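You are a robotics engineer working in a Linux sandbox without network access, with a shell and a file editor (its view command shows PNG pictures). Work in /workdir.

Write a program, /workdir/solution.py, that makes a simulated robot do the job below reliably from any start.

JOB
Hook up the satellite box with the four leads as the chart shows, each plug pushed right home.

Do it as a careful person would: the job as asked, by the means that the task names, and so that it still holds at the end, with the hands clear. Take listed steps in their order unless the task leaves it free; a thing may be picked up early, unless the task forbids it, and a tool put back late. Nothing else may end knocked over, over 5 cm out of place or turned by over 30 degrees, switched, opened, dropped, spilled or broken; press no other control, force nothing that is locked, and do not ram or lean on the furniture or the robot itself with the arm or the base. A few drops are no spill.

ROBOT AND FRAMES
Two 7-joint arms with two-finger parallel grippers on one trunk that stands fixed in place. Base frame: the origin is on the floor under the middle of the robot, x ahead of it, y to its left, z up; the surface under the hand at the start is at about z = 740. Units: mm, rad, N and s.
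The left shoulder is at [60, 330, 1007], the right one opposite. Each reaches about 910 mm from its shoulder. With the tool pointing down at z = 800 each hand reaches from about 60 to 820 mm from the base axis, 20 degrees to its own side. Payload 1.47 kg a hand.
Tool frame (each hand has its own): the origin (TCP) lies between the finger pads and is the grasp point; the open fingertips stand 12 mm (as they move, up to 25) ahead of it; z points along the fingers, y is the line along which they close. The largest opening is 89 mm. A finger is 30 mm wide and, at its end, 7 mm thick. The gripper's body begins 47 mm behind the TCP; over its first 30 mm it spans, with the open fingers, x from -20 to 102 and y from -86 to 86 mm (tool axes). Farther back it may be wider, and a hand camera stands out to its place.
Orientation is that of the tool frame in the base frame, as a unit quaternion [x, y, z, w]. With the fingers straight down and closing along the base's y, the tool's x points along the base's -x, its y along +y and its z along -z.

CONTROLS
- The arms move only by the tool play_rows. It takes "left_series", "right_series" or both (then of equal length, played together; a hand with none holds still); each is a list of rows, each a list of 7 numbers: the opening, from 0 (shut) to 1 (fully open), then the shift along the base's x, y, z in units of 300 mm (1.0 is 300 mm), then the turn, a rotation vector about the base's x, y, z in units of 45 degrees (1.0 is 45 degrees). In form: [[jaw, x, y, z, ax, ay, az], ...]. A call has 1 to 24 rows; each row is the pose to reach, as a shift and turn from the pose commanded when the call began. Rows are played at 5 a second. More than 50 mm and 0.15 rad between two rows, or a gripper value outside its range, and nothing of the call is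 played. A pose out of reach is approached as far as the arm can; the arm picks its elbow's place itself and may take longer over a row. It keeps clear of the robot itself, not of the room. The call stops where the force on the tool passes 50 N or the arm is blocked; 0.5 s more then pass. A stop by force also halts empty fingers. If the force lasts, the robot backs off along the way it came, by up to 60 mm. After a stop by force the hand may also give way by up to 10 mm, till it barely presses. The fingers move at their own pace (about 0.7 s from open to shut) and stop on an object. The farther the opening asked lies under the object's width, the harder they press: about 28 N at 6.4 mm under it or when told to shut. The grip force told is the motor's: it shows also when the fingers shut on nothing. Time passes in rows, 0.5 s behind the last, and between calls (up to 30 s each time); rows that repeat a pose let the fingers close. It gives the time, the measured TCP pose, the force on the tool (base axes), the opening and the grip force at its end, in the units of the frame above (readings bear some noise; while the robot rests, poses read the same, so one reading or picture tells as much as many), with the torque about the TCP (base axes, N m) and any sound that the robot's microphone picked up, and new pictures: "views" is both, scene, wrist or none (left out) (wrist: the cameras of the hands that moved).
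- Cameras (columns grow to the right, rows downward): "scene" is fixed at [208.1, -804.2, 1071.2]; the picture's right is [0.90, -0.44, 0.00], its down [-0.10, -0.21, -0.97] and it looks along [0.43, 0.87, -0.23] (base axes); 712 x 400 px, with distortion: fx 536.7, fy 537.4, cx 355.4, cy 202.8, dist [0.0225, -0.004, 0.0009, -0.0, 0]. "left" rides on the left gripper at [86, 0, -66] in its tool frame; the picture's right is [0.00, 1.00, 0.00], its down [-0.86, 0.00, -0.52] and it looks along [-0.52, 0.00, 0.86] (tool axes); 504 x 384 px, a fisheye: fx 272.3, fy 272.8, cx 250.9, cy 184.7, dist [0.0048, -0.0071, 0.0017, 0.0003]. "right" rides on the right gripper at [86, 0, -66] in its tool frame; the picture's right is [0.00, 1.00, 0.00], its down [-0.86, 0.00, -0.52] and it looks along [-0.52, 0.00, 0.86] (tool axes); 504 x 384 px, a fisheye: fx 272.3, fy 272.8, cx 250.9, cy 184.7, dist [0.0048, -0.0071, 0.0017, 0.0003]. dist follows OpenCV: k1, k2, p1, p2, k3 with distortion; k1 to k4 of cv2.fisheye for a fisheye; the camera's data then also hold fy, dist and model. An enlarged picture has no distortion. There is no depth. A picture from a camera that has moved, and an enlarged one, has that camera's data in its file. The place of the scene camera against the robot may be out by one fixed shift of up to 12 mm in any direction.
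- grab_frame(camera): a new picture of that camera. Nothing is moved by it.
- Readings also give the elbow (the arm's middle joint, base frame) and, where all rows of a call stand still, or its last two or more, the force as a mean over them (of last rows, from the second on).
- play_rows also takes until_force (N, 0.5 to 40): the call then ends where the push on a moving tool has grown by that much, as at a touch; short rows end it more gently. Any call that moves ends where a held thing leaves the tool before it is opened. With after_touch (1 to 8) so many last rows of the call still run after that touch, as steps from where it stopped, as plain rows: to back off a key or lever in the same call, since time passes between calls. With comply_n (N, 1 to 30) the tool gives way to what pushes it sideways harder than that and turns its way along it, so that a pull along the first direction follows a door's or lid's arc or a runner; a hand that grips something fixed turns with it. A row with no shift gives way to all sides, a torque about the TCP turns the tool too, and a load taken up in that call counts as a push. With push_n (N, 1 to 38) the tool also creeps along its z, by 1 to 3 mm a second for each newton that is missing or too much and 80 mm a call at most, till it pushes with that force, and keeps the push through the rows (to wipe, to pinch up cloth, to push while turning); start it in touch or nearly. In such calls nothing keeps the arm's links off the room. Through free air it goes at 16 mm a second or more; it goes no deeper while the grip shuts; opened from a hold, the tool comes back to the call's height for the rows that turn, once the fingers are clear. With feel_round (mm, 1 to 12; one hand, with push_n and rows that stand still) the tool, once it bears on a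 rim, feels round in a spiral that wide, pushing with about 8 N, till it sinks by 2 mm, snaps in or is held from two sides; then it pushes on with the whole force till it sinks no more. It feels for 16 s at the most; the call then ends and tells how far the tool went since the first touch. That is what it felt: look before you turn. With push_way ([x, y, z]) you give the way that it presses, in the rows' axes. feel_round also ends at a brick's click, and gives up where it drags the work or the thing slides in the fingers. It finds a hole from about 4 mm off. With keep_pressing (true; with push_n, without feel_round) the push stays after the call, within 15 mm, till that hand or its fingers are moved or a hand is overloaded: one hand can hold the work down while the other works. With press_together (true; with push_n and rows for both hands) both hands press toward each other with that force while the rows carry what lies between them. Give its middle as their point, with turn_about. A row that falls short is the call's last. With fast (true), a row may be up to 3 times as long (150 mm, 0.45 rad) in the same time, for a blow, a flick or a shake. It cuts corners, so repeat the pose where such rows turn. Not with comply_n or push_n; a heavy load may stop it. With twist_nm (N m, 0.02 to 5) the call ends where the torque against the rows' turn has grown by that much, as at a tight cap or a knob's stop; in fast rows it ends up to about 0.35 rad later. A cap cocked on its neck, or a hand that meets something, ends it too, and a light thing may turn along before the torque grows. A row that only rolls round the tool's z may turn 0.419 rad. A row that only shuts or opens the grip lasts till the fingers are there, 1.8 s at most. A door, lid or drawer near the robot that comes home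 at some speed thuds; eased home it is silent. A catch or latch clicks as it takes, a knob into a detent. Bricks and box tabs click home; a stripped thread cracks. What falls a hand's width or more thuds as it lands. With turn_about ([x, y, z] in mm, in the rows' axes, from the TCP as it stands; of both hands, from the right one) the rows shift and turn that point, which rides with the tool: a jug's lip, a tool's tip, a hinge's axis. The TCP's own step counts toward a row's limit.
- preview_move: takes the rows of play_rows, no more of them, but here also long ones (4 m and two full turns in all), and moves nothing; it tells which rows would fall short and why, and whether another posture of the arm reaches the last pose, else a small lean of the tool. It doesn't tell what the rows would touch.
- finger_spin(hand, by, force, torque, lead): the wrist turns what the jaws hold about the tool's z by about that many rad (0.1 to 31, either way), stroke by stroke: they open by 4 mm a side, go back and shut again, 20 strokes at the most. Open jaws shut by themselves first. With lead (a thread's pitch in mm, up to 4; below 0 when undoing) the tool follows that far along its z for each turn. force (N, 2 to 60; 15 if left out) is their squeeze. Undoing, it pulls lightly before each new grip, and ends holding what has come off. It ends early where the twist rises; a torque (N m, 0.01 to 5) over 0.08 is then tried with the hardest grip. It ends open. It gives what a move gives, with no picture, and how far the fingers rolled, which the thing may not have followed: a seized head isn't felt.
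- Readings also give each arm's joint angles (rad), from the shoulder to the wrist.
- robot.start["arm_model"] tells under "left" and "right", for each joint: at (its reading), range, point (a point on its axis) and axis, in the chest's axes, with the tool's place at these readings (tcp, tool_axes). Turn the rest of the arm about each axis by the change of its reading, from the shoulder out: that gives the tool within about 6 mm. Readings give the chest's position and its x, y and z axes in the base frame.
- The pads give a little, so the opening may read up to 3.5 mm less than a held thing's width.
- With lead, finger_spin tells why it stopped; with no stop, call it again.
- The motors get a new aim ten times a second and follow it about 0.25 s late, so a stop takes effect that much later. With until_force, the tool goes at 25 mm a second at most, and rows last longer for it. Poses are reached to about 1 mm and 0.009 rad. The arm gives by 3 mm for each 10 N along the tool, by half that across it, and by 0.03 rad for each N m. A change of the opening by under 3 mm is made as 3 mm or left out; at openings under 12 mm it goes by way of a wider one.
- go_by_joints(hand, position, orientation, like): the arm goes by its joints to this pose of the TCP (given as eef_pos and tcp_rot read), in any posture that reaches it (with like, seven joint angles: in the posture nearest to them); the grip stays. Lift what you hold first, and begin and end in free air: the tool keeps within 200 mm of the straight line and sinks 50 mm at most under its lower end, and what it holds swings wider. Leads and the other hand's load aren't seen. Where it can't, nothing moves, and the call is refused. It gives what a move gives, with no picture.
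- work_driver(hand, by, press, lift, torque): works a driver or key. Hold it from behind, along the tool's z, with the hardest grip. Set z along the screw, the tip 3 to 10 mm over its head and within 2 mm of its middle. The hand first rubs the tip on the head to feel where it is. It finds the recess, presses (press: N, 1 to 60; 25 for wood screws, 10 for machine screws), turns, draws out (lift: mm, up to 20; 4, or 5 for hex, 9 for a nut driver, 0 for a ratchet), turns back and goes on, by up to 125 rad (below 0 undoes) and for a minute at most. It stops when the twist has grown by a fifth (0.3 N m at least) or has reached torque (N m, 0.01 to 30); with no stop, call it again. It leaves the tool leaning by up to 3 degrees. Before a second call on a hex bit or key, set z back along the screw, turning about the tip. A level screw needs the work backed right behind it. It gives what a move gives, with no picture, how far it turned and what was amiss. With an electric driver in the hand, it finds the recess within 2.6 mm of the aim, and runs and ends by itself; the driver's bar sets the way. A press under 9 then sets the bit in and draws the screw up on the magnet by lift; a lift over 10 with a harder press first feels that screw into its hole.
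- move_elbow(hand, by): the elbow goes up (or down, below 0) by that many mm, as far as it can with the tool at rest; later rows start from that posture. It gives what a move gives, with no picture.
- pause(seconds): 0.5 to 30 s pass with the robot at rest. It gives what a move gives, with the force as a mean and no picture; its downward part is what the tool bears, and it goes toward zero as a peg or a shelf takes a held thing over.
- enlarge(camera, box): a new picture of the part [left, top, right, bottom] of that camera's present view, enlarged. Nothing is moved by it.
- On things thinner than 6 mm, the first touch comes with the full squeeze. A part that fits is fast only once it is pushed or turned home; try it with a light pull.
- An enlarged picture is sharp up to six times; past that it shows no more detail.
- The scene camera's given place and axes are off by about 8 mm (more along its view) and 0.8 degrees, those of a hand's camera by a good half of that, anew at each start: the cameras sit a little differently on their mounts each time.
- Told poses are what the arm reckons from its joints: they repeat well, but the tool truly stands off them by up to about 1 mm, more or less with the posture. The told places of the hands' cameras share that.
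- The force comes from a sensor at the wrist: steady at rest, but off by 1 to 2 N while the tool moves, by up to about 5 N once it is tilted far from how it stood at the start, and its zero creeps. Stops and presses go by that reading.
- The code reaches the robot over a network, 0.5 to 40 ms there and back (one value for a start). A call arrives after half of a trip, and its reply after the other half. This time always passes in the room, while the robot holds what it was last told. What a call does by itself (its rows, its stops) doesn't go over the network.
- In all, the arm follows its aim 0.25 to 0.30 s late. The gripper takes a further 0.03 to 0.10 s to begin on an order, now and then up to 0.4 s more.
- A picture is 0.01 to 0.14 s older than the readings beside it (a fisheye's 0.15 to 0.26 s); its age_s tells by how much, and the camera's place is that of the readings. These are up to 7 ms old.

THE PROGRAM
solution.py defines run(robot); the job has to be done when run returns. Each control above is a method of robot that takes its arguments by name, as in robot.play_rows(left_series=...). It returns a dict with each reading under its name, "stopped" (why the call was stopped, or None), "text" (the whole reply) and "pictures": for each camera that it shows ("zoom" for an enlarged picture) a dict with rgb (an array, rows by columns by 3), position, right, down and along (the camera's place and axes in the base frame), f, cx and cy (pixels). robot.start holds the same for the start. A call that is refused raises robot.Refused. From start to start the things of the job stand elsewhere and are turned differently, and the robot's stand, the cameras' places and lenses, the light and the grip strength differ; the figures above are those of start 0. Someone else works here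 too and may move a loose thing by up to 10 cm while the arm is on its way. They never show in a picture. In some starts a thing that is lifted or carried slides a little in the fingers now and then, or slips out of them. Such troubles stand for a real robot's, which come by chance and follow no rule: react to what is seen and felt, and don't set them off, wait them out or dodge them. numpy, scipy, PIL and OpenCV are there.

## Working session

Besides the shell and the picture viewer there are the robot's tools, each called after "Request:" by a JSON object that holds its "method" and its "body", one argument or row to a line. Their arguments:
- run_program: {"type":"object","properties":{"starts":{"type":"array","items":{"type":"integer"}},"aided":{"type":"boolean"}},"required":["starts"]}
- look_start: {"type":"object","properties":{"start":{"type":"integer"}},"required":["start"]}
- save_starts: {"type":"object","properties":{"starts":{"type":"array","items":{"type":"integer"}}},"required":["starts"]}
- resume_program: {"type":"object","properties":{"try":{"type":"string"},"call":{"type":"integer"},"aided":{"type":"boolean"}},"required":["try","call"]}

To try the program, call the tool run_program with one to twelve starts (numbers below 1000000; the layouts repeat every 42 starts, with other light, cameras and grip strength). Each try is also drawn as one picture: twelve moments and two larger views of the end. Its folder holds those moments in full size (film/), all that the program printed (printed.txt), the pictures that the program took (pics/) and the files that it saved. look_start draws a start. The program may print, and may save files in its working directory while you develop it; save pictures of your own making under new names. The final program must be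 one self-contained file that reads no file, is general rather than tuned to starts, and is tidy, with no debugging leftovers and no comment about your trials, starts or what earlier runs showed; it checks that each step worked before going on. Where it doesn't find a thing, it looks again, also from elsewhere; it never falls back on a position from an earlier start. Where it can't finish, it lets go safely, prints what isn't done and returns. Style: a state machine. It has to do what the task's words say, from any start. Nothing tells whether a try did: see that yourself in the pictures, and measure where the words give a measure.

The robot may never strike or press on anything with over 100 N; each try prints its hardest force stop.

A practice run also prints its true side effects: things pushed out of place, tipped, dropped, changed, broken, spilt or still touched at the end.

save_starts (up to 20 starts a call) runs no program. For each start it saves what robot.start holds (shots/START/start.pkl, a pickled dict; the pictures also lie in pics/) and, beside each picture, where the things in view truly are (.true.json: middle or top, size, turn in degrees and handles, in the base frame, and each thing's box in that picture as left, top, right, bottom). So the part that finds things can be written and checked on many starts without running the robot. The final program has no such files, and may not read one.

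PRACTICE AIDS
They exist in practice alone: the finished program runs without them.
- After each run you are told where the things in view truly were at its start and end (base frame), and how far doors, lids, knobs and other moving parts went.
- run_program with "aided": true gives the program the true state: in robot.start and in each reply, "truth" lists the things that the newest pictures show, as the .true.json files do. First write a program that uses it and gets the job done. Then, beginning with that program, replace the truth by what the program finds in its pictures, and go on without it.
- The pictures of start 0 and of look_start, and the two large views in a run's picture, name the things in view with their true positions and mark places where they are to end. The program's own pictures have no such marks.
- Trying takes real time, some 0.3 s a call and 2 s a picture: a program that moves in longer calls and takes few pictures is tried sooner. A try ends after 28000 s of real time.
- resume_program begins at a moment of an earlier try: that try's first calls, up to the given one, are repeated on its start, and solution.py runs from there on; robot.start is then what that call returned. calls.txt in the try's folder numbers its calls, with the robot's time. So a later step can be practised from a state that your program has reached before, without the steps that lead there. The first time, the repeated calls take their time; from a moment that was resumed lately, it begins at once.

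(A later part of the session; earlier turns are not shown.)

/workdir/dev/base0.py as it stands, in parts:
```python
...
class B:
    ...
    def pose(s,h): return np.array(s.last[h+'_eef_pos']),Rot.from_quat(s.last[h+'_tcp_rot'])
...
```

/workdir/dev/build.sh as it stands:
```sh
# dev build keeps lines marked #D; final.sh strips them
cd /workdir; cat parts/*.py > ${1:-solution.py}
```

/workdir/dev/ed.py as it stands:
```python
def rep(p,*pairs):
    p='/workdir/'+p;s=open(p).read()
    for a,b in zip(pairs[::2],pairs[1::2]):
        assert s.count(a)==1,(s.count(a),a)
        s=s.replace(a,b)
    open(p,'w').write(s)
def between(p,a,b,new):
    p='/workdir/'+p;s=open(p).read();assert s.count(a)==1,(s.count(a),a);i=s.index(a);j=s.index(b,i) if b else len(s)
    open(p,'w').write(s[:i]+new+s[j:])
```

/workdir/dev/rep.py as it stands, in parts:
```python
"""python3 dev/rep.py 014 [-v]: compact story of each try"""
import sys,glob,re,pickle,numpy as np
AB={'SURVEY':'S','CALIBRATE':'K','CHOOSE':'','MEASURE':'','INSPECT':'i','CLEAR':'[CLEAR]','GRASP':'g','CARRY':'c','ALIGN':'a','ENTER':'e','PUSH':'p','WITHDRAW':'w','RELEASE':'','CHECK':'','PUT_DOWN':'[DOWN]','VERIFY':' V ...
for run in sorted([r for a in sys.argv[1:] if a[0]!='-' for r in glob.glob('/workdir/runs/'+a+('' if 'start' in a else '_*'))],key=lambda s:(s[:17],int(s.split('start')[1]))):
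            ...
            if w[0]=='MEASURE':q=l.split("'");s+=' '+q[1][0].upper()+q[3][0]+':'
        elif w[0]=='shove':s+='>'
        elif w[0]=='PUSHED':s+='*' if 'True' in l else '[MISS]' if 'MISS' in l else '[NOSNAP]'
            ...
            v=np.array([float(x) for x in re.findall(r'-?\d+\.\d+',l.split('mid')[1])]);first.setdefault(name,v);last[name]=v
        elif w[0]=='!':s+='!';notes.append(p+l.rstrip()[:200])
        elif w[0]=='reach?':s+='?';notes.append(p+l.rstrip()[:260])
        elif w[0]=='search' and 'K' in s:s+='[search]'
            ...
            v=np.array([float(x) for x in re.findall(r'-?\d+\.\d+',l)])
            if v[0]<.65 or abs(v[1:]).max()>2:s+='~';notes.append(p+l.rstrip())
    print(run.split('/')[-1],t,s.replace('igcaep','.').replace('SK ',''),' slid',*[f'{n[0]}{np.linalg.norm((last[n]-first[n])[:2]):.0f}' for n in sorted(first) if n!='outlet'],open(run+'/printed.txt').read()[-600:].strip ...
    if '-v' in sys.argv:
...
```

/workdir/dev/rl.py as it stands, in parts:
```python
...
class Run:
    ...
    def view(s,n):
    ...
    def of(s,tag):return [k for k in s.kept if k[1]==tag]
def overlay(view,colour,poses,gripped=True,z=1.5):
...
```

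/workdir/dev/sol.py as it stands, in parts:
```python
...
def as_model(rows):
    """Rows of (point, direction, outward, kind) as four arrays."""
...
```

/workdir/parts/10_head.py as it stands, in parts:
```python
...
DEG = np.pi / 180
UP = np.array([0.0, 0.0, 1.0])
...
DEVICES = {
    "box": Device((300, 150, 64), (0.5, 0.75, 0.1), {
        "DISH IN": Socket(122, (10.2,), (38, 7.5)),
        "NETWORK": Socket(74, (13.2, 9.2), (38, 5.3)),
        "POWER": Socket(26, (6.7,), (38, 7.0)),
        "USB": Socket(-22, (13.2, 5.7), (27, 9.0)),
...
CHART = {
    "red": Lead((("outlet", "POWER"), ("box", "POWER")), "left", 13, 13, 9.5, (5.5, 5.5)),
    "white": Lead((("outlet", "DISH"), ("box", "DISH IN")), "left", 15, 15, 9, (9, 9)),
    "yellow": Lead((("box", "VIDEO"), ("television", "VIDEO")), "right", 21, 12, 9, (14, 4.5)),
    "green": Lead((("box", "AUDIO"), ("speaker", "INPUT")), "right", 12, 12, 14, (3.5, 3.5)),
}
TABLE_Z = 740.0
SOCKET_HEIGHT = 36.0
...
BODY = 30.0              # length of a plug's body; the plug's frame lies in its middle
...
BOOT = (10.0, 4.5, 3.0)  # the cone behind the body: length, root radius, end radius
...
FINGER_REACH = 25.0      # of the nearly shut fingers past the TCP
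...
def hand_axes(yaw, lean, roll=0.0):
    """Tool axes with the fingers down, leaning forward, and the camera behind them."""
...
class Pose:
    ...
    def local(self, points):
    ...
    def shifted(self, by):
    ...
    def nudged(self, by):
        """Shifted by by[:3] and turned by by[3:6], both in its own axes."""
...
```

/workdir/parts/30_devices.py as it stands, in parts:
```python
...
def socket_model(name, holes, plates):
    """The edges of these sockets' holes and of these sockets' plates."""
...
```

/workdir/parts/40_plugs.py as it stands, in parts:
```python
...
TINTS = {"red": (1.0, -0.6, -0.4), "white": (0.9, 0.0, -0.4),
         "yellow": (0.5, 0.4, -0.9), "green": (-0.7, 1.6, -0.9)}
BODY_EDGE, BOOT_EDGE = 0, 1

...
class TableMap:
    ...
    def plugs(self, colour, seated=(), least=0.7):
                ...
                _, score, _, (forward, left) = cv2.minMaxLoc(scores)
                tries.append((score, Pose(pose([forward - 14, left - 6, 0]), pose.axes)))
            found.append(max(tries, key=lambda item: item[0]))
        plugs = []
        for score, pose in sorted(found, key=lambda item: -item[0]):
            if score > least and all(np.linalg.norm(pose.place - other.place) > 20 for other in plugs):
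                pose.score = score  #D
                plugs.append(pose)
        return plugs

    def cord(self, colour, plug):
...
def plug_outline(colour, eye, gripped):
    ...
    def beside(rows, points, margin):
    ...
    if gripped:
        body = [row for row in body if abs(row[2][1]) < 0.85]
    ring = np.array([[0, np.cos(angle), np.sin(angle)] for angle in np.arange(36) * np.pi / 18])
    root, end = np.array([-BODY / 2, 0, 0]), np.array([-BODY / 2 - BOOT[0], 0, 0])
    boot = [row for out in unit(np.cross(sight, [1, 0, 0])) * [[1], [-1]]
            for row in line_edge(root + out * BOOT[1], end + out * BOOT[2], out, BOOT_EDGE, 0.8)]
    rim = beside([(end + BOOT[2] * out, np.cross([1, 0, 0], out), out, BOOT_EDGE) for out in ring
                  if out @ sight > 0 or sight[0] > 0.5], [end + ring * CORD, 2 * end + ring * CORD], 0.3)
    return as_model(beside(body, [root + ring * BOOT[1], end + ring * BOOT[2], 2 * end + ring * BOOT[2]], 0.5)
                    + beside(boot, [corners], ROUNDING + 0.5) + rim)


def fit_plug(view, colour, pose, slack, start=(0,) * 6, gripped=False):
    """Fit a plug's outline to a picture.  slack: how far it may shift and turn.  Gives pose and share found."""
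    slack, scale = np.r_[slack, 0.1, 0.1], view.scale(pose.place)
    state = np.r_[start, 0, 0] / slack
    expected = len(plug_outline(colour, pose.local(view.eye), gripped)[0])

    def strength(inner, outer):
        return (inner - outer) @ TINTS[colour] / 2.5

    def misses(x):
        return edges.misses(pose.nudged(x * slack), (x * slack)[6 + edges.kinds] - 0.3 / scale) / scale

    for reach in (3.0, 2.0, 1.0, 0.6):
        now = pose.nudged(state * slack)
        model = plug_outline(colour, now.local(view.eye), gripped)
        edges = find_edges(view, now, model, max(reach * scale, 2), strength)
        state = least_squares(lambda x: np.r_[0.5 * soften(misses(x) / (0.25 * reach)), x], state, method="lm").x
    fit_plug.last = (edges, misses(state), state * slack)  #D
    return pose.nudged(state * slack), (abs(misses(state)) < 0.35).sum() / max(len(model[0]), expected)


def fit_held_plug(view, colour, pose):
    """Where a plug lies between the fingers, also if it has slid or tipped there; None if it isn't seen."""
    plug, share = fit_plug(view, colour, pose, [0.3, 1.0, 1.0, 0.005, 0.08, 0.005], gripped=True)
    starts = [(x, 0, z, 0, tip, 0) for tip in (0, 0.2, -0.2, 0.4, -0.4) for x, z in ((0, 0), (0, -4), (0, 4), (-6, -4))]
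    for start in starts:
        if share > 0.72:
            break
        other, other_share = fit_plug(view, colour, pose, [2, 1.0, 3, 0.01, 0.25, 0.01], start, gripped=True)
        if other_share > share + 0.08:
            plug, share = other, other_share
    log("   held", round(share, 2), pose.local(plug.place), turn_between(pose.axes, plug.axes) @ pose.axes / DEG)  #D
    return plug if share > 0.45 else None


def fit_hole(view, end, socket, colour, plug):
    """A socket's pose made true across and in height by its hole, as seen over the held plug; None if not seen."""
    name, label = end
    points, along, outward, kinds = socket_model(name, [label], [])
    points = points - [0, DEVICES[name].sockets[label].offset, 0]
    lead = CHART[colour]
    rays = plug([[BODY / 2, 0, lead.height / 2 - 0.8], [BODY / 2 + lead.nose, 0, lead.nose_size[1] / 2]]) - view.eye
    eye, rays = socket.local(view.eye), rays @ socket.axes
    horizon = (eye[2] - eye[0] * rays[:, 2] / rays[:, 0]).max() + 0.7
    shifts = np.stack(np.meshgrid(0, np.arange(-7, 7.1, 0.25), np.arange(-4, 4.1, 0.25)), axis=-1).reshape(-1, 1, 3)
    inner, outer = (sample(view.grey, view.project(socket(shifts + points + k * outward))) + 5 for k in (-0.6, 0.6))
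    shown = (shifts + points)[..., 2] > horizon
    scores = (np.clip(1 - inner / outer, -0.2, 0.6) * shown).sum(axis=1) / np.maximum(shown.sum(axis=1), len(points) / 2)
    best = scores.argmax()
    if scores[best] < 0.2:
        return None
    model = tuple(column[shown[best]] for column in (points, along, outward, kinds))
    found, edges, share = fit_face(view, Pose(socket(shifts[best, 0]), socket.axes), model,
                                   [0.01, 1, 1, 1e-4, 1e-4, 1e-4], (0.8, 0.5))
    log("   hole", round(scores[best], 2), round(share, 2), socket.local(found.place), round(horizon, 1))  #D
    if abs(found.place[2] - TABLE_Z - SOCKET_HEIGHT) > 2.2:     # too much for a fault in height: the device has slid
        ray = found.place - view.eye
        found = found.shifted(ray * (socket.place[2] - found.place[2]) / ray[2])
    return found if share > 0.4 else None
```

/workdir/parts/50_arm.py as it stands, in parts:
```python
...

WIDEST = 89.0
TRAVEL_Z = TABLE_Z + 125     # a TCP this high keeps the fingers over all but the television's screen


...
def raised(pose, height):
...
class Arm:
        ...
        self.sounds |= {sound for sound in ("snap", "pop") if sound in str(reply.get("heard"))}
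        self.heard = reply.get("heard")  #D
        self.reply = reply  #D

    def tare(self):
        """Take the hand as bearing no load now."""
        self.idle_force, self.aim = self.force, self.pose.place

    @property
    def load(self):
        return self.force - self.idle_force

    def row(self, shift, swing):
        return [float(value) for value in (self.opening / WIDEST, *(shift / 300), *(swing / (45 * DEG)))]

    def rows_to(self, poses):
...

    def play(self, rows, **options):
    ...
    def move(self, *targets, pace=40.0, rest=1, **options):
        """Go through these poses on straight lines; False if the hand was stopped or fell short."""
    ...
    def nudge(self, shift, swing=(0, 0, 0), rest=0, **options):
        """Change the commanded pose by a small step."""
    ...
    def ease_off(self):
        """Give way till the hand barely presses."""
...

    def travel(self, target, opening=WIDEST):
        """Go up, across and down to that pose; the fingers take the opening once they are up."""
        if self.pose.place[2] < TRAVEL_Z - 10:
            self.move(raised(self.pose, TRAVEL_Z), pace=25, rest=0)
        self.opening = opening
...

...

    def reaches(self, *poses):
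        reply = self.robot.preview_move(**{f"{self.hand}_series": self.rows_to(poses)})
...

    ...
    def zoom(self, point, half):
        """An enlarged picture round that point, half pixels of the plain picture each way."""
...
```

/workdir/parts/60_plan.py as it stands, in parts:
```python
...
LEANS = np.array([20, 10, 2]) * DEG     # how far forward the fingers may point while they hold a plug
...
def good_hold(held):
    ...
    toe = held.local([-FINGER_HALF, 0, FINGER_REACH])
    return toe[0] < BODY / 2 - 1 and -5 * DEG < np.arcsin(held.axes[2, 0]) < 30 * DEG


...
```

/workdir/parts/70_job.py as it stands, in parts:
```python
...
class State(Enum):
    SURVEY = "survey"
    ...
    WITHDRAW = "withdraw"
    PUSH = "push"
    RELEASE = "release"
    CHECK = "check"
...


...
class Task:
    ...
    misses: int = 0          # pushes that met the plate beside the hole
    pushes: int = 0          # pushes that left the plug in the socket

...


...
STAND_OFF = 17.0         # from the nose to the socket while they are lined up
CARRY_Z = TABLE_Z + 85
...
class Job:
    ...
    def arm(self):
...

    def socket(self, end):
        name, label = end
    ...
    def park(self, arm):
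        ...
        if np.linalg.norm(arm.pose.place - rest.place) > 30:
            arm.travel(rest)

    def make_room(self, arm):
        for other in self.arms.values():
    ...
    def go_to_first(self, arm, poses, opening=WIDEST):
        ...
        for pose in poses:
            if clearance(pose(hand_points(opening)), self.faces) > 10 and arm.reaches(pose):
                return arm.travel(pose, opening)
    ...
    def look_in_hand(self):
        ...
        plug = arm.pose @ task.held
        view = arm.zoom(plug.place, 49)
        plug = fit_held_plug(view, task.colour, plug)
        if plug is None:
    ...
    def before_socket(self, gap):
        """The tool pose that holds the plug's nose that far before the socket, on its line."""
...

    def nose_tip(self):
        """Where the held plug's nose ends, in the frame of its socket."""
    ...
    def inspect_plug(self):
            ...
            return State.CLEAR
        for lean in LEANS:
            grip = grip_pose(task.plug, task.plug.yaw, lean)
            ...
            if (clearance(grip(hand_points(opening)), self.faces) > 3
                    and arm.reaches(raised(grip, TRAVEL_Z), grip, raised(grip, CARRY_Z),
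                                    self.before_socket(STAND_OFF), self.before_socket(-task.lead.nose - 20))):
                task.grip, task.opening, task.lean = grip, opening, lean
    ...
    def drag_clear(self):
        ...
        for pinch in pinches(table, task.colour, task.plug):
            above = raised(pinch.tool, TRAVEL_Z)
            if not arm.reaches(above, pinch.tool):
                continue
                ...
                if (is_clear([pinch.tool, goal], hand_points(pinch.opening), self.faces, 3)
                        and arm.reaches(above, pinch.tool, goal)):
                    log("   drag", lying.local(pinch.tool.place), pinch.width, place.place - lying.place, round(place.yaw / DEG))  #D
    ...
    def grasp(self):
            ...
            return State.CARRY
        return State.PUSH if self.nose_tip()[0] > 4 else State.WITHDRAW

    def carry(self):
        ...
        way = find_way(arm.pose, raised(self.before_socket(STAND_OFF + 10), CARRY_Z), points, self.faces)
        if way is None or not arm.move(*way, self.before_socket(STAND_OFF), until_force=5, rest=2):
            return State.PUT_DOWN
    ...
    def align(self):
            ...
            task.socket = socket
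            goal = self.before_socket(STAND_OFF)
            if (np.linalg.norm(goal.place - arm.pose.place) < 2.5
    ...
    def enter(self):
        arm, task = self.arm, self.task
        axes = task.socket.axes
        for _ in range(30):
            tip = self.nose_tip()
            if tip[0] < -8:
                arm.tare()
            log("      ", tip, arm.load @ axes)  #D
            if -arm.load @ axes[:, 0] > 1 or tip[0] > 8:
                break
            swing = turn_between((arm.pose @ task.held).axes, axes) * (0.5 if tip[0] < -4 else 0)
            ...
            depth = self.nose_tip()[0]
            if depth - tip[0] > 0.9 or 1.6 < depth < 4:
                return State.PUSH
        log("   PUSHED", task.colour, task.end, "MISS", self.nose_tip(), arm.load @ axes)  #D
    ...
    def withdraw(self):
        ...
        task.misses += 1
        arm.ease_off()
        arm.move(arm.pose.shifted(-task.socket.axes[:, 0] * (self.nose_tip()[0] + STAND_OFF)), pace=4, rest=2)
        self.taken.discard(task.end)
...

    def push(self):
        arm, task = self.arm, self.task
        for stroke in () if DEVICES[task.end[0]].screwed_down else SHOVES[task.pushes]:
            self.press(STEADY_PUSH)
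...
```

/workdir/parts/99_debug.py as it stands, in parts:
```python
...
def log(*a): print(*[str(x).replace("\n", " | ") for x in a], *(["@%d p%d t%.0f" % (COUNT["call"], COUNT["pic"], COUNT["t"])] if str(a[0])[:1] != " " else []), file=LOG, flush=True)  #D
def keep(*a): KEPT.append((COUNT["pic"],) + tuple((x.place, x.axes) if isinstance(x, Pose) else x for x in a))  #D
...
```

View /workdir/v/a.png

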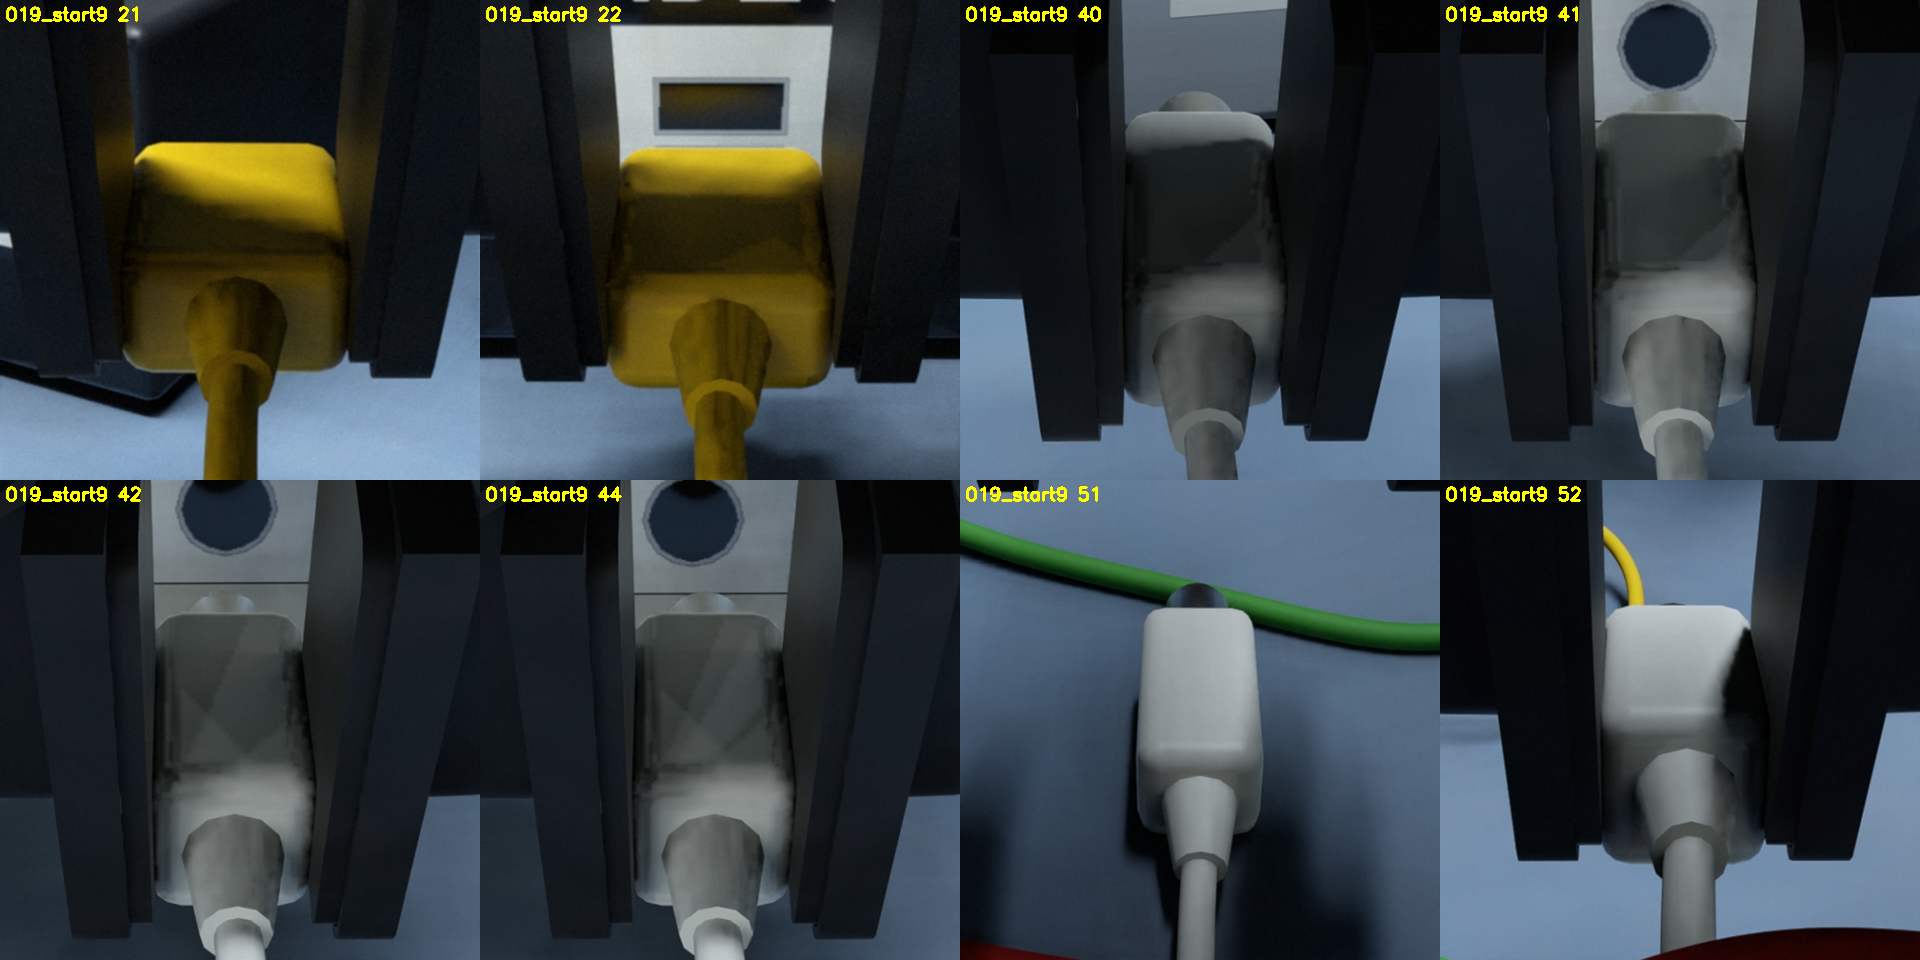

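```bash
cd /workdir/dev; python3 - <<'E'
from ed import *
rep('parts/40_plugs.py','''    def strength(inner, outer):
        return (inner - outer) @ TINTS[colour] / 2.5
''','''    def strength(inner, outer):
        tinted = (inner - outer) @ TINTS[colour] / 2.5
        if colour == "white" and pose.place[2] > TABLE_Z + 25:     # off the table, paler things may lie behind it
            return np.maximum(tinted, np.linalg.norm(inner - outer, axis=-1) / 6) ** 0.5
        return tinted
''','''    for reach in (3.0, 2.0, 1.0, 0.6):
''','''    for reach in (1.6, 1.0, 0.6) if gripped else (3.0, 2.0, 1.0, 0.6):
''')
between('parts/40_plugs.py','''    plug, share = fit_plug(view, colour, pose, [0.3, 1.0''','    log("   held"','''    slips = sorted(((0, 0, rise, 0, tip, 0) for rise in (0, -2, 2, -4, -6, -8) for tip in np.arange(-4, 5) * 0.09),
                   key=lambda slip: abs(slip[2]) + 18 * abs(slip[4]))
    plug, share = None, 0.55
    for slip in slips:
        other, other_share = fit_plug(view, colour, pose, [0.4, 1.0, 2.0, 0.005, 0.15, 0.005], slip, gripped=True)
        if other_share > share + 0.03:
            plug, share = other, other_share
        if share > 0.9:
            break
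''')
rep('parts/40_plugs.py','    log("   held"','    plug and log("   held"','''    return plug if share > 0.45 else None
''','''    return plug
''')
rep('parts/70_job.py','''        view = arm.zoom(plug.place, 49)
''','''        view = arm.zoom(plug([5, 0, 0]), 56)
        keep("look", task.colour, plug)  #D
''')
E
cat > t_held.py <<'E'
from rl import *
import rl,time,os
rl.LOG=open(os.devnull,'w')
from multiprocessing import Pool
def job(name):
    R=Run(name);out=[];ims=[];rng=np.random.default_rng(0)
    for n,_,c,end,tool,held,*_ in R.of('align'):
        v=R.view(n);P=Pose(*tool)@Pose(*held);res=[];t=time.time()
        for i in range(4):
            q=fit_held_plug(v,c,P.nudged(np.r_[0,rng.normal()*.3,rng.normal()*1.5,0,rng.normal()*.08,0]*(i>0)))
            res.append([np.nan]*3 if q is None else [*P.local(q([25,0,0]))[1:],(q.pitch-P.pitch)/DEG])
            if i==0:q0=q
        res=np.array(res);sh=fit_plug(v,c,q0,[.4,1,2,.005,.15,.005],gripped=True)[1] if q0 else 0
        if not(abs(res[:,:2]).max()<.3) or sh<.88:out.append(f'{name} {n} {c} {sh:.2f} {res.T[1]} {res.T[2]} {(time.time()-t)/4:.2f}s');ims.append(cv2.resize(overlay(v,c,[q0 or P]),(480,480),interpolation=cv2.INTER_AREA))
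    return out,ims
if __name__=='__main__':
    names=[os.path.basename(r) for a in sys.argv[1:] for r in sorted(glob.glob('/workdir/runs/'+a+'_*'))];I=[]
    for o,ims in Pool(4).map(job,names):print('\n'.join(o));I+=ims
    I=(I+[np.zeros((480,480,3),np.uint8)]*8)[:8];cv2.imwrite('/workdir/v/a.png',np.vstack([np.hstack(I[:4]),np.hstack(I[4:])]))
E
nproc; OMP_NUM_THREADS=1 python3 t_held.py 019
```

```text
2



019_start9 41 white 0.91 [-4.2 -4.2 -4.2 -4.3] [-4.7 -4.7 -4.7 -4.6] 4.12s
019_start9 42 white 0.97 [0.4 0.4 0.4 0.4] [0.2 0.2 0.1 0.2] 0.08s
019_start9 43 white 0.93 [ 0.5 -4.2  0.5  0.5] [ 0.3 -4.7  0.3  0.3] 0.12s
019_start9 44 white 0.96 [-2.8 -2.8 -2.8 -2.7] [-3.1 -3.1 -3.0 -3.1] 0.40s
019_start9 45 white 0.96 [-2.0 -1.9 -2.0 -2.0] [-2.2 -2.2 -2.1 -2.2] 0.15s
019_start9 59 green 0.98 [-0.0 -0.0 -0.1 -1.6] [ 0.0  0.0  0.0 -6.7] 0.05s
```

View /workdir/v/a.png

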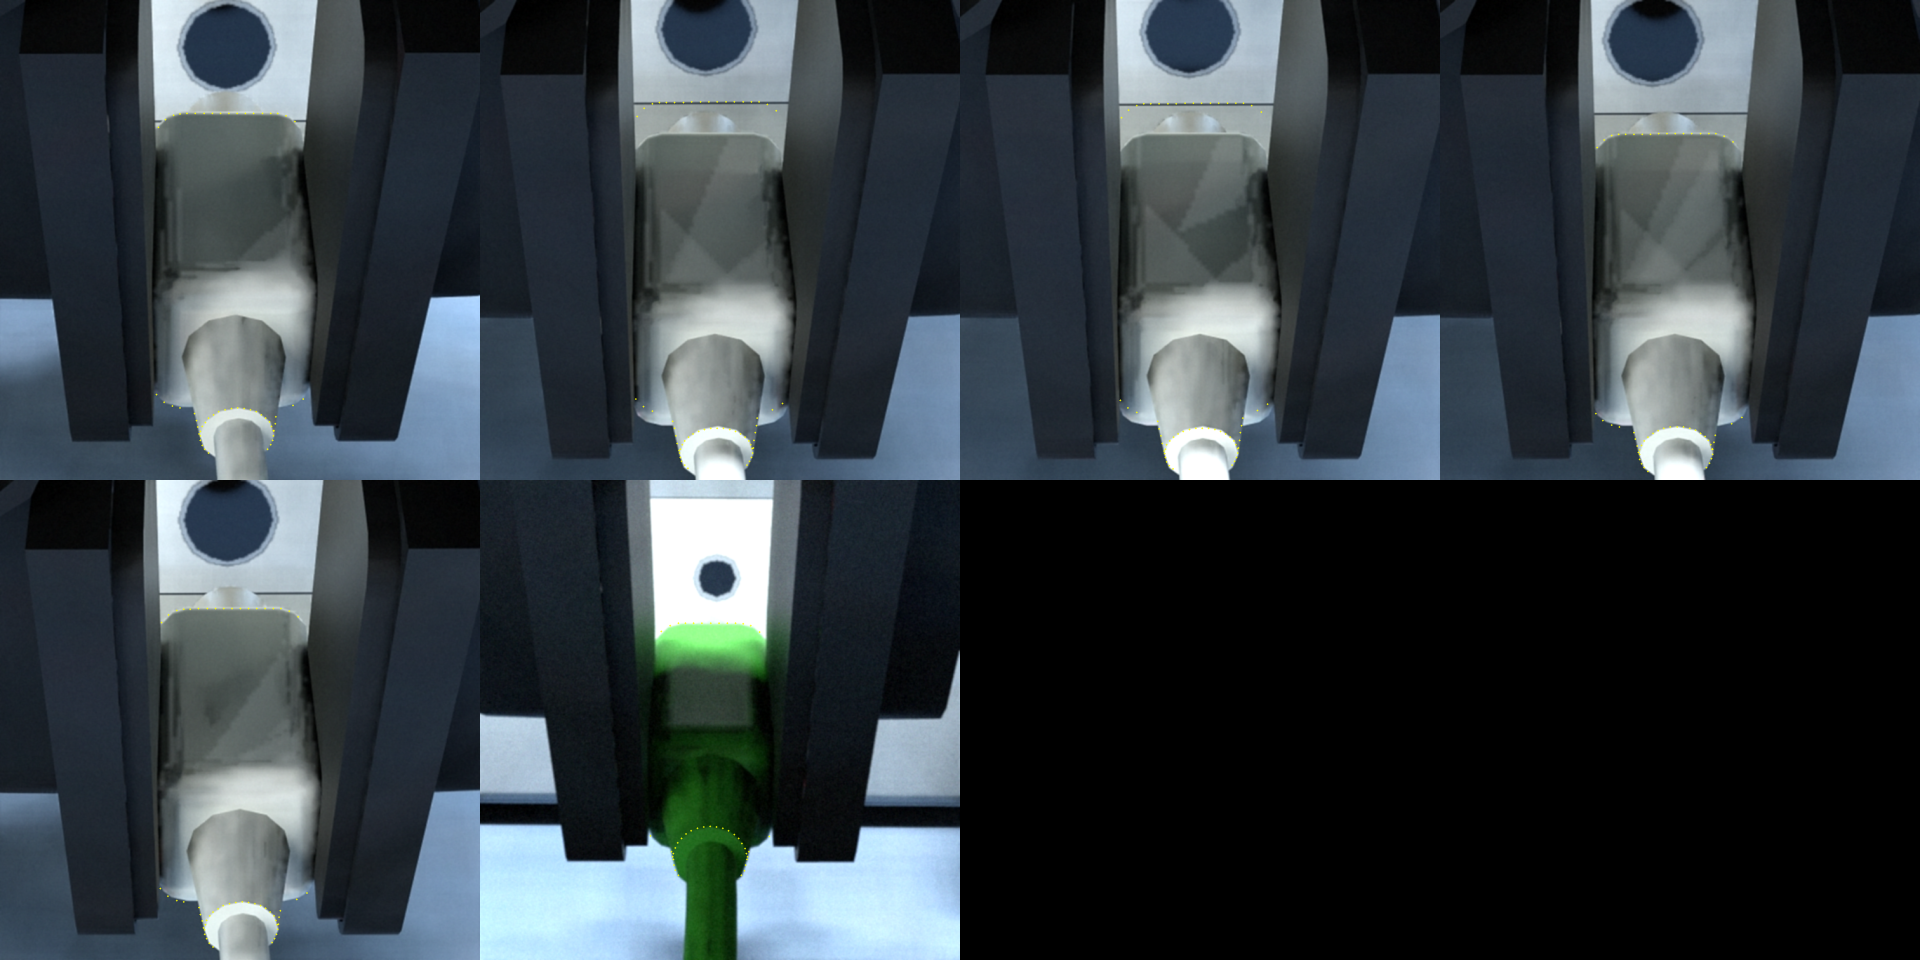

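```bash
cd /workdir/dev; python3 - <<'E'
from ed import *
rep('parts/40_plugs.py','BODY_EDGE, BOOT_EDGE = 0, 1','BODY_EDGE, BOOT_EDGE, SEAM = 0, 1, 2',
'''        tinted = (inner - outer) @ TINTS[colour] / 2.5
        if colour == "white" and pose.place[2] > TABLE_Z + 25:     # off the table, paler things may lie behind it
            return np.maximum(tinted, np.linalg.norm(inner - outer, axis=-1) / 6) ** 0.5
        return tinted
''','''        either_way = (model[3] == SEAM) | (colour == "white" and pose.place[2] > TABLE_Z + 25)
        return np.maximum((inner - outer) @ TINTS[colour] / 2.5,
                          either_way[:, None] * np.linalg.norm(inner - outer, axis=-1) / 3)
''','np.r_[slack, 0.1, 0.1], view','np.r_[slack, 0.1, 0.1, 0.1], view','np.r_[start, 0, 0] / slack','np.r_[start, 0, 0, 0] / slack',
'''    return as_model(beside(body''','''    seam = [(root + BOOT[1] * out, np.cross([1, 0, 0], out), out, SEAM) for out in ring if gripped and out[2] > 0.1]
    return as_model(beside(body''','ROUNDING + 0.5) + rim)','ROUNDING + 0.5) + rim + seam)')
E
OMP_NUM_THREADS=1 python3 t_held.py 019; python3 - <<'E'
from rl import *
for name in ('019_start2','019_start17'):
    R=Run(name)
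    for n,_,c,end,tool,held,*_ in R.of('align'):
        v=R.view(n);P=Pose(*tool)@Pose(*held);q,s=fit_plug(v,c,P,[.4,1,2,.005,.15,.005],gripped=True);e,m,st=fit_plug.last
        print(c,'%.2f'%s,(st*[1,1,1,57,57,57,10,10,10]),[f'{(e.kinds==k).sum()} {np.median(m[e.kinds==k]):.2f} {m[e.kinds==k].std():.2f}' for k in range(3)])
E
```

```text
019_start17 29 white 0.91 [-0.1  0.9 -0.0 -0.1] [0.0 1.1 0.0 0.0] 0.37s

019_start9 41 white 0.93 [-4.2 -4.2 -4.2 -4.3] [-4.6 -4.7 -4.7 -4.6] 2.09s
019_start9 42 white 0.95 [-4.6 -4.6 -4.5 -4.5] [-5.1 -5.0 -5.2 -5.1] 0.84s
019_start9 43 white 0.96 [-4.3 -4.2 -4.2 -4.4] [-4.7 -4.7 -4.7 -4.6] 1.37s
019_start9 44 white 0.96 [-2.8 -2.8 -2.8 -2.7] [-3.1 -3.1 -3.0 -3.1] 0.30s
019_start9 45 white 0.88 [ 0.5 -1.9 -2.0 -2.0] [ 0.7 -2.2 -2.1 -2.1] 0.11s
white 0.94 [ 0.0 -0.0 -0.1  0.0  0.1  0.0 -0.0  0.2 -0.2] ['23 -0.01 0.25', '26 0.01 0.16', '17 0.04 0.05']
white 0.99 [ 0.0 -0.0 -0.1  0.0  0.2  0.0  0.0  0.2 -0.2] ['23 -0.01 0.12', '28 -0.00 0.04', '17 0.03 0.05']
white 0.99 [ 0.0 -0.0 -0.0  0.0  0.0 -0.0 -0.1  0.2 -0.2] ['23 -0.00 0.13', '28 0.00 0.04', '17 0.03 0.05']
yellow 0.98 [ 0.1  0.0 -0.1 -0.0 -0.1  0.1 -0.8 -0.1 -0.4] ['38 -0.01 0.05', '32 0.01 0.13', '17 0.04 0.05']
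yellow 0.98 [ 0.1  0.0 -0.1  0.0 -0.0  0.0 -0.7 -0.0 -0.3] ['38 0.00 0.04', '32 0.00 0.14', '17 0.03 0.05']
yellow 0.98 [ 0.1  0.0 -0.1 -0.0 -0.0  0.0 -0.6 -0.0 -0.3] ['38 -0.01 0.04', '30 0.01 0.10', '17 0.03 0.05']
green 0.91 [ 0.0 -0.0 -0.0  0.0 -0.0  0.0 -0.3 -0.0 -0.2] ['16 0.02 0.06', '31 0.01 0.15', '17 0.01 0.23']
red 0.97 [-0.0 -0.0  0.0 -0.0  0.0 -0.0 -0.1  0.4  0.0] ['19 0.01 0.05', '36 -0.01 0.10', '17 0.00 0.14']
red 0.96 [ 0.1 -0.0 -0.0  0.0 -0.0 -0.0 -0.3  0.0 -0.2] ['19 0.03 0.04', '32 -0.01 0.11', '17 0.02 0.18']
red 0.94 [ 0.1 -0.0 -0.0 -0.0 -0.0 -0.0 -0.3  0.0 -0.2] ['19 0.03 0.04', '32 0.00 0.11', '17 0.02 0.17']
green 0.94 [ 0.1  0.0 -0.0  0.0 -0.0  0.0 -0.3 -0.2 -0.4] ['16 0.01 0.07', '31 0.01 0.17', '17 0.02 0.20']
yellow 0.99 [ 0.0 -0.0 -0.0 -0.0  0.0 -0.0 -0.2  0.1  0.0] ['38 -0.01 0.04', '32 0.00 0.12', '17 0.01 0.08']
white 0.91 [ 0.0 -0.1 -0.1  0.0 -0.0 -0.1  0.1  0.2 -0.2] ['24 -0.00 0.25', '27 0.02 0.12', '17 0.04 0.11']
white 0.96 [ 0.0 -0.0 -0.0  0.0 -0.0 -0.0 -0.2  0.2 -0.2] ['24 0.04 0.20', '26 0.02 0.04', '17 0.04 0.06']
yellow 0.99 [ 0.0  0.0 -0.0  0.0  0.0  0.0 -0.1  0.2 -0.0] ['38 -0.01 0.03', '32 -0.01 0.13', '17 0.02 0.07']
green 0.94 [ 0.0  0.0 -0.0  0.0  0.0  0.0 -0.2  0.1 -0.1] ['16 -0.00 0.04', '31 -0.01 0.14', '17 0.02 0.18']
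red 0.91 [-0.0 -0.0  0.0 -0.0  0.0 -0.0 -0.1  0.3  0.0] ['18 -0.02 0.04', '25 -0.00 0.14', '17 0.02 0.16']
red 0.95 [ 0.0 -0.0 -0.0 -0.0 -0.0  0.0 -0.3  0.0 -0.1] ['18 0.03 0.03', '30 0.01 0.10', '17 0.01 0.14']
green 0.95 [ 0.0  0.0 -0.0  0.0 -0.0  0.0 -0.2  0.1 -0.0] ['16 0.02 0.04', '32 -0.01 0.12', '17 0.01 0.20']
```

```bash
cd /workdir/dev; python3 - <<'E'
from ed import *
between('parts/40_plugs.py','''    plug, share = None, 0.55''','    plug and log("   held"','''    plug, share = None, 0.55
    for count, slip in enumerate(slips):
        if share > 0.85 and count > 8:
            break
        other, other_share = fit_plug(view, colour, pose, [0.4, 1.0, 2.0, 0.005, 0.15, 0.005], slip, gripped=True)
        if other_share > share:
            plug, share = other, other_share
''')
between('parts/40_plugs.py','def fit_hole(','    shifts = np.stack(np.meshgrid(0,','''def hidden_up_to(socket, colour, plug, eye):
    """How high, from a socket's middle, the held plug hides the plate from that eye."""
    lead = CHART[colour]
    rays = plug([[BODY / 2, 0, lead.height / 2 - 0.8], [BODY / 2 + lead.nose, 0, lead.nose_size[1] / 2]]) - eye
    eye, rays = socket.local(eye), rays @ socket.axes
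    return (eye[2] - eye[0] * rays[:, 2] / rays[:, 0]).max()


def fit_hole(view, end, socket, colour, plug):
    """A socket's pose made true across and in height by its hole, as seen over the held plug; None if not seen."""
    name, label = end
    points, along, outward, kinds = socket_model(name, [label], [])
    points = points - [0, DEVICES[name].sockets[label].offset, 0]
    horizon = hidden_up_to(socket, colour, plug, view.eye) + 0.7
''')
rep('parts/60_plan.py','< 30 * DEG','< 37 * DEG')
rep('parts/50_arm.py','''    def travel(self, target, opening=WIDEST):
        """Go up, across and down to that pose; the fingers take the opening once they are up."""
''','''    def can_travel(self, target, *onward):
        return self.reaches(raised(self.pose, TRAVEL_Z), raised(target, TRAVEL_Z), target, *onward)

    def travel(self, target, opening=WIDEST):
        """Go up, across and down to that pose; the fingers take the opening once they are up."""
''','''    def reaches(self''','''    def hold_down(self, touch):
        """Press down on a thing where the hand touches it at that pose, and keep pressing."""
        above = touch.shifted(UP * 22)
        if not (self.can_travel(above, touch) and self.travel(above, 20)):
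            return False
        self.tare()
        if self.move(touch.shifted(-UP * 5), until_force=5):
            return False
        self.nudge([0, 0, 0], rest=8, push_n=HOLDING_FORCE, push_way=[0, 0, -1], keep_pressing=True)
        log("   hold", self.pose.place - touch.place, self.load)  #D
        return self.load[2] > HOLDING_FORCE / 2

    def reaches(self''','''WIDEST = 89.0
''','''WIDEST = 89.0
HOLDING_FORCE = 26.0
''')
rep('parts/70_job.py','> 10 and arm.reaches(pose)','> 10 and arm.can_travel(pose)',
'''arm.reaches(raised(grip, TRAVEL_Z), grip, raised(grip, CARRY_Z),
                                    self.before_socket(STAND_OFF), self.before_socket(-task.lead.nose - 20))):''','''arm.can_travel(grip, raised(grip, CARRY_Z), self.before_socket(STAND_OFF),
                                       self.before_socket(-task.lead.nose - 20))):''',
'''            above = raised(pinch.tool, TRAVEL_Z)
            if not arm.reaches(above, pinch.tool):''','''            if not arm.can_travel(pinch.tool):''','arm.reaches(above, pinch.tool, goal)','arm.can_travel(pinch.tool, goal)',
'for lean in LEANS:','for lean in np.roll(LEANS, -(self.tries[task.end] // 2 % 2)):',
'''    def nose_tip(self):''','''    def sighting_pose(self):
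        """The tool pose before the socket from which the camera sees the hole over the plug."""
        task, tool = self.task, self.before_socket(STAND_OFF)
        return tool.shifted(-UP * (4 + hidden_up_to(task.socket, task.colour, tool @ task.held, tool(self.arm.mount.place))))

    def nose_tip(self):''','arm.move(*way, self.before_socket(STAND_OFF),','arm.move(*way, self.sighting_pose(),','goal = self.before_socket(STAND_OFF)','goal = self.sighting_pose()',
'''        axes = task.socket.axes
        for _ in range(30):
            tip = self.nose_tip()
            if tip[0] < -8:
                arm.tare()
''','''        axes = task.socket.axes
        if not arm.move(self.before_socket(8), until_force=4, rest=3):
            return State.WITHDRAW
        arm.tare()
        for _ in range(30):
            tip = self.nose_tip()
''','''1.6 < depth < 4:
                return State.PUSH''','''1.6 < depth < 4:
                return State.BRACE''','return State.PUSH if self.nose_tip()','return State.BRACE if self.nose_tip()','''    PUSH = "push"
''','''    BRACE = "brace"
    PUSH = "push"
''','''    def push(self):''','''    def brace(self):
        task, helper = self.task, self.helper
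        name = task.end[0]
        task.steady = DEVICES[name].screwed_down
        if name == "box":
            face, (width, depth, height) = self.faces[name], DEVICES[name].size
            across = np.clip(face.local(task.socket.place)[1] + helper.side * 190, 25 - width / 2, width / 2 - 25)
            for back, lean, roll in ((0.6, 15, 15), (0.4, 30, 25), (0.7, 5, 30)):
                axes = hand_axes(0, lean * DEG, -helper.side * roll * DEG)
                spot = face([back * depth, across, height - SOCKET_HEIGHT])
                task.steady = task.steady or helper.hold_down(Pose(spot - axes[:, 2] * FINGER_REACH, axes))
        return State.PUSH

    def push(self):''','() if DEVICES[task.end[0]].screwed_down else','() if task.steady else',
'''    pushes: int = 0 ''','''    steady: bool = False     # the socket's device is fixed or held
    pushes: int = 0 ''','''    def socket(self, end):''','''    @property
    def helper(self):
        return next(arm for arm in self.arms.values() if arm is not self.arm)

    def socket(self, end):''','''            arm.travel(rest)
''','''            arm.travel(rest)
            log("   parked", arm.hand, np.array(arm.reply[f"{arm.hand}_joint angles"]))  #D
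''','''        arm.ease_off()
        arm.move(arm.pose.shifted(-task.socket.axes''','''        arm.move(arm.pose.shifted(-task.socket.axes''','''arm.load @ axes)  #D
        return State.WITHDRAW''','''arm.load @ axes)  #D
        arm.ease_off()
        return State.WITHDRAW''')
rep('dev/rep.py',"'PUSH':'p',","'PUSH':'p','BRACE':'',","        elif w[0]=='shove'","        elif w[0]=='hold':s+='H'\n        elif w[0]=='shove'","replace('igcaep','.')","replace('igcaep','.').replace('igcaeHp','H')","abs(v[1:]).max()>2","abs(v[1:4]).max()>2 or abs(v[4:]).max()>4","v[0]<.65","v[0]<.8","elif w[0]=='!':","elif w[0]=='!' and ':' in s:","'~';notes.append(p+","'~';notes.append(p+","l.rstrip()[:260]","l.rstrip().replace('hand would fall short','').replace(' (1 is at the shoulder)','')[:130]")
E
OMP_NUM_THREADS=1 python3 t_held.py 019; cd ..; sh dev/build.sh
```

```text
019_start9 41 white 0.93 [-4.2 -4.2 -4.2 -4.3] [-4.6 -4.7 -4.7 -4.6] 1.02s
019_start9 42 white 0.95 [-4.6 -4.6  5.2 -4.5] [-5.1 -5.0  5.9 -5.1] 1.03s
019_start9 43 white 0.96 [-4.3 -4.2 -4.2 -4.4] [-4.7 -4.7 -4.7 -4.6] 1.43s
019_start9 44 white 0.96 [-2.8 -2.8  5.5 -2.7] [-3.1 -3.1  6.2 -3.1] 0.78s
019_start9 45 white 0.97 [-2.0 -1.9 -2.0 -2.0] [-2.1 -2.2 -2.1 -2.1] 0.52s
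```

Request:
{"method": "run_program", "body": {
  "starts": [17,9,3,4],
  "aided": true
}}

```text
start 17: the program ran to its end; ended at 791 s after 617 calls; force stops 0; side effects: none; picture: runs/020_start17/film.png
truly, at the start (base frame, mm): red lead middle [473.0, 181.0, 742.0]; red plug middle [597.0, 322.0, 746.0], turned -91.0 degrees; red plug middle [590.0, 33.0, 746.0], turned -91.0 degrees; white lead middle [538.0, 183.0, 743.0]; white plug middle [636.0, 242.0, 747.0], turned -103.0 degrees; white plug middle [600.0, 86.0, 747.0], turned -103.0 degrees; yellow lead middle [489.0, -179.0, 743.0]; yellow plug middle [575.0, -102.0, 746.0], turned -92.0 degrees; yellow plug middle [569.0, -262.0, 746.0], turned -92.0 degrees; green lead middle [367.0, -185.0, 712.0]; green plug middle [482.0, -12.0, 748.0], turned -88.0 degrees; green plug middle [484.0, -356.0, 748.0], turned -91.0 degrees
truly, at the end (base frame, mm): red lead middle [543.0, 171.0, 753.0]; red plug middle [670.0, 317.0, 776.0], turned -90.0 degrees; red plug middle [656.0, 34.0, 776.0], turned -85.0 degrees; white lead middle [575.0, 197.0, 761.0]; white plug middle [669.0, 263.0, 776.0], turned -90.0 degrees; white plug middle [648.0, 129.0, 776.0], turned -85.0 degrees; yellow lead middle [583.0, -158.0, 760.0]; yellow plug middle [668.0, -111.0, 776.0], turned -87.0 degrees; yellow plug middle [671.0, -210.0, 776.0], turned -99.0 degrees; green lead middle [552.0, -231.0, 752.0]; green plug middle [666.0, -62.0, 776.0], turned -85.0 degrees; green plug middle [698.0, -416.0, 776.0], turned -105.0 degrees; speaker middle [778.0, -437.0, 780.0], turned -105.0 degrees; portable television middle [761.0, -256.0, 835.0], turned -100.0 degrees; satellite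 box middle [748.0, 15.0, 772.0], turned -85.0 degrees

start 9: the program ran to its end; ended at 753 s after 605 calls; force stops 1, the hardest at 50 N; side effects: none; picture: runs/020_start9/film.png
truly, at the start (base frame, mm): red lead middle [289.0, 273.0, 743.0]; red plug middle [407.0, 425.0, 746.0], turned -89.0 degrees; red plug middle [413.0, 137.0, 746.0], turned -85.0 degrees; white lead middle [297.0, 191.0, 743.0]; white plug middle [394.0, 257.0, 747.0], turned -98.0 degrees; white plug middle [365.0, 102.0, 747.0], turned -96.0 degrees; yellow lead middle [382.0, -217.0, 743.0]; yellow plug middle [430.0, -112.0, 746.0], turned -69.0 degrees; yellow plug middle [489.0, -261.0, 746.0], turned -69.0 degrees; green lead middle [270.0, -67.0, 738.0]; green plug middle [456.0, 63.0, 746.0], turned -113.0 degrees; green plug middle [322.0, -260.0, 746.0], turned -113.0 degrees; portable television middle [634.0, -163.0, 835.0], turned -95.0 degrees; satellite box middle [598.0, 107.0, 772.0], turned -90.0 degrees; speaker middle [652.0, -340.0, 780.0], turned -100.0 degrees; hook-up chart middle [811.0, 165.0, 909.0], turned -91.0 degrees
truly, at the end (base frame, mm): red lead middle [383.0, 323.0, 751.0]; red plug middle [520.0, 417.0, 776.0], turned -90.0 degrees; red plug middle [500.0, 252.0, 748.0], turned -70.0 degrees; white lead middle [433.0, 293.0, 756.0]; white plug middle [520.0, 363.0, 776.0], turned -90.0 degrees; white plug middle [511.0, 225.0, 775.0], turned -89.0 degrees; yellow lead middle [445.0, -72.0, 761.0]; yellow plug middle [520.0, -16.0, 776.0], turned -89.0 degrees; yellow plug middle [542.0, -123.0, 776.0], turned -95.0 degrees; green lead middle [422.0, -159.0, 753.0]; green plug middle [521.0, 34.0, 776.0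], turned -88.0 degrees; green plug middle [574.0, -326.0, 776.0], turned -100.0 degrees; speaker middle [656.0, -340.0, 780.0], turned -100.0 degrees; portable television middle [636.0, -163.0, 835.0], turned -96.0 degrees
Not done: the red lead is not in the box's POWER socket.

start 3: the program ran to its end; ended at 763 s after 598 calls; force stops 1, the hardest at 80 N; side effects: none; picture: runs/020_start3/film.png
truly, at the start (base frame, mm): red lead middle [395.0, 207.0, 742.0]; red plug middle [536.0, 333.0, 746.0], turned -98.0 degrees; red plug middle [494.0, 46.0, 746.0], turned -98.0 degrees; white lead middle [446.0, 155.0, 743.0]; white plug middle [518.0, 245.0, 747.0], turned -83.0 degrees; white plug middle [538.0, 86.0, 747.0], turned -83.0 degrees; yellow lead middle [476.0, -154.0, 743.0]; yellow plug middle [570.0, -88.0, 746.0], turned -99.0 degrees; yellow plug middle [545.0, -246.0, 746.0], turned -99.0 degrees; green lead middle [382.0, -132.0, 742.0]; green plug middle [555.0, -3.0, 746.0], turned -108.0 degrees; green plug middle [449.0, -337.0, 746.0], turned -108.0 degrees; satellite box middle [719.0, 18.0, 772.0], turned -82.0 degrees
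truly, at the end (base frame, mm): red lead middle [509.0, 164.0, 752.0]; red plug middle [620.0, 317.0, 776.0], turned -90.0 degrees; red plug middle [635.0, 32.0, 776.0], turned -81.0 degrees; white lead middle [536.0, 190.0, 762.0]; white plug middle [619.0, 263.0, 776.0], turned -90.0 degrees; white plug middle [619.0, 127.0, 776.0], turned -81.0 degrees; yellow lead middle [564.0, -171.0, 761.0]; yellow plug middle [657.0, -111.0, 776.0], turned -82.0 degrees; yellow plug middle [641.0, -229.0, 776.0], turned -92.0 degrees; green lead middle [541.0, -247.0, 752.0]; green plug middle [652.0, -62.0, 776.0], turned -81.0 degrees; green plug middle [684.0, -428.0, 776.0], turned -96.0 degrees

start 4: the program ran to its end; ended at 740 s after 587 calls; force stops 0; side effects: none; picture: runs/020_start4/film.png
truly, at the start (base frame, mm): red lead middle [397.0, 203.0, 736.0]; red plug middle [488.0, 368.0, 746.0], turned -79.0 degrees; red plug middle [542.0, 83.0, 746.0], turned -79.0 degrees; white lead middle [472.0, 292.0, 743.0]; white plug middle [585.0, 315.0, 747.0], turned -122.0 degrees; white plug middle [500.0, 180.0, 747.0], turned -122.0 degrees; yellow lead middle [518.0, -60.0, 743.0]; yellow plug middle [617.0, 0.0, 746.0], turned -103.0 degrees; yellow plug middle [582.0, -156.0, 746.0], turned -103.0 degrees; green lead middle [427.0, -221.0, 743.0]; green plug middle [540.0, -37.0, 746.0], turned -85.0 degrees; green plug middle [566.0, -386.0, 746.0], turned -86.0 degrees; portable television middle [766.0, -200.0, 835.0], turned -90.0 degrees
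truly, at the end (base frame, mm): red lead middle [548.0, 223.0, 752.0]; red plug middle [670.0, 367.0, 776.0], turned -90.0 degrees; red plug middle [667.0, 79.0, 776.0], turned -91.0 degrees; white lead middle [585.0, 244.0, 760.0]; white plug middle [669.0, 313.0, 776.0], turned -90.0 degrees; white plug middle [669.0, 174.0, 776.0], turned -90.0 degrees; yellow lead middle [593.0, -120.0, 760.0]; yellow plug middle [664.0, -67.0, 776.0], turned -91.0 degrees; yellow plug middle [693.0, -166.0, 776.0], turned -93.0 degrees; green lead middle [561.0, -210.0, 751.0]; green plug middle [667.0, -17.0, 776.0], turned -91.0 degrees; green plug middle [695.0, -385.0, 776.0], turned -82.0 degrees
```

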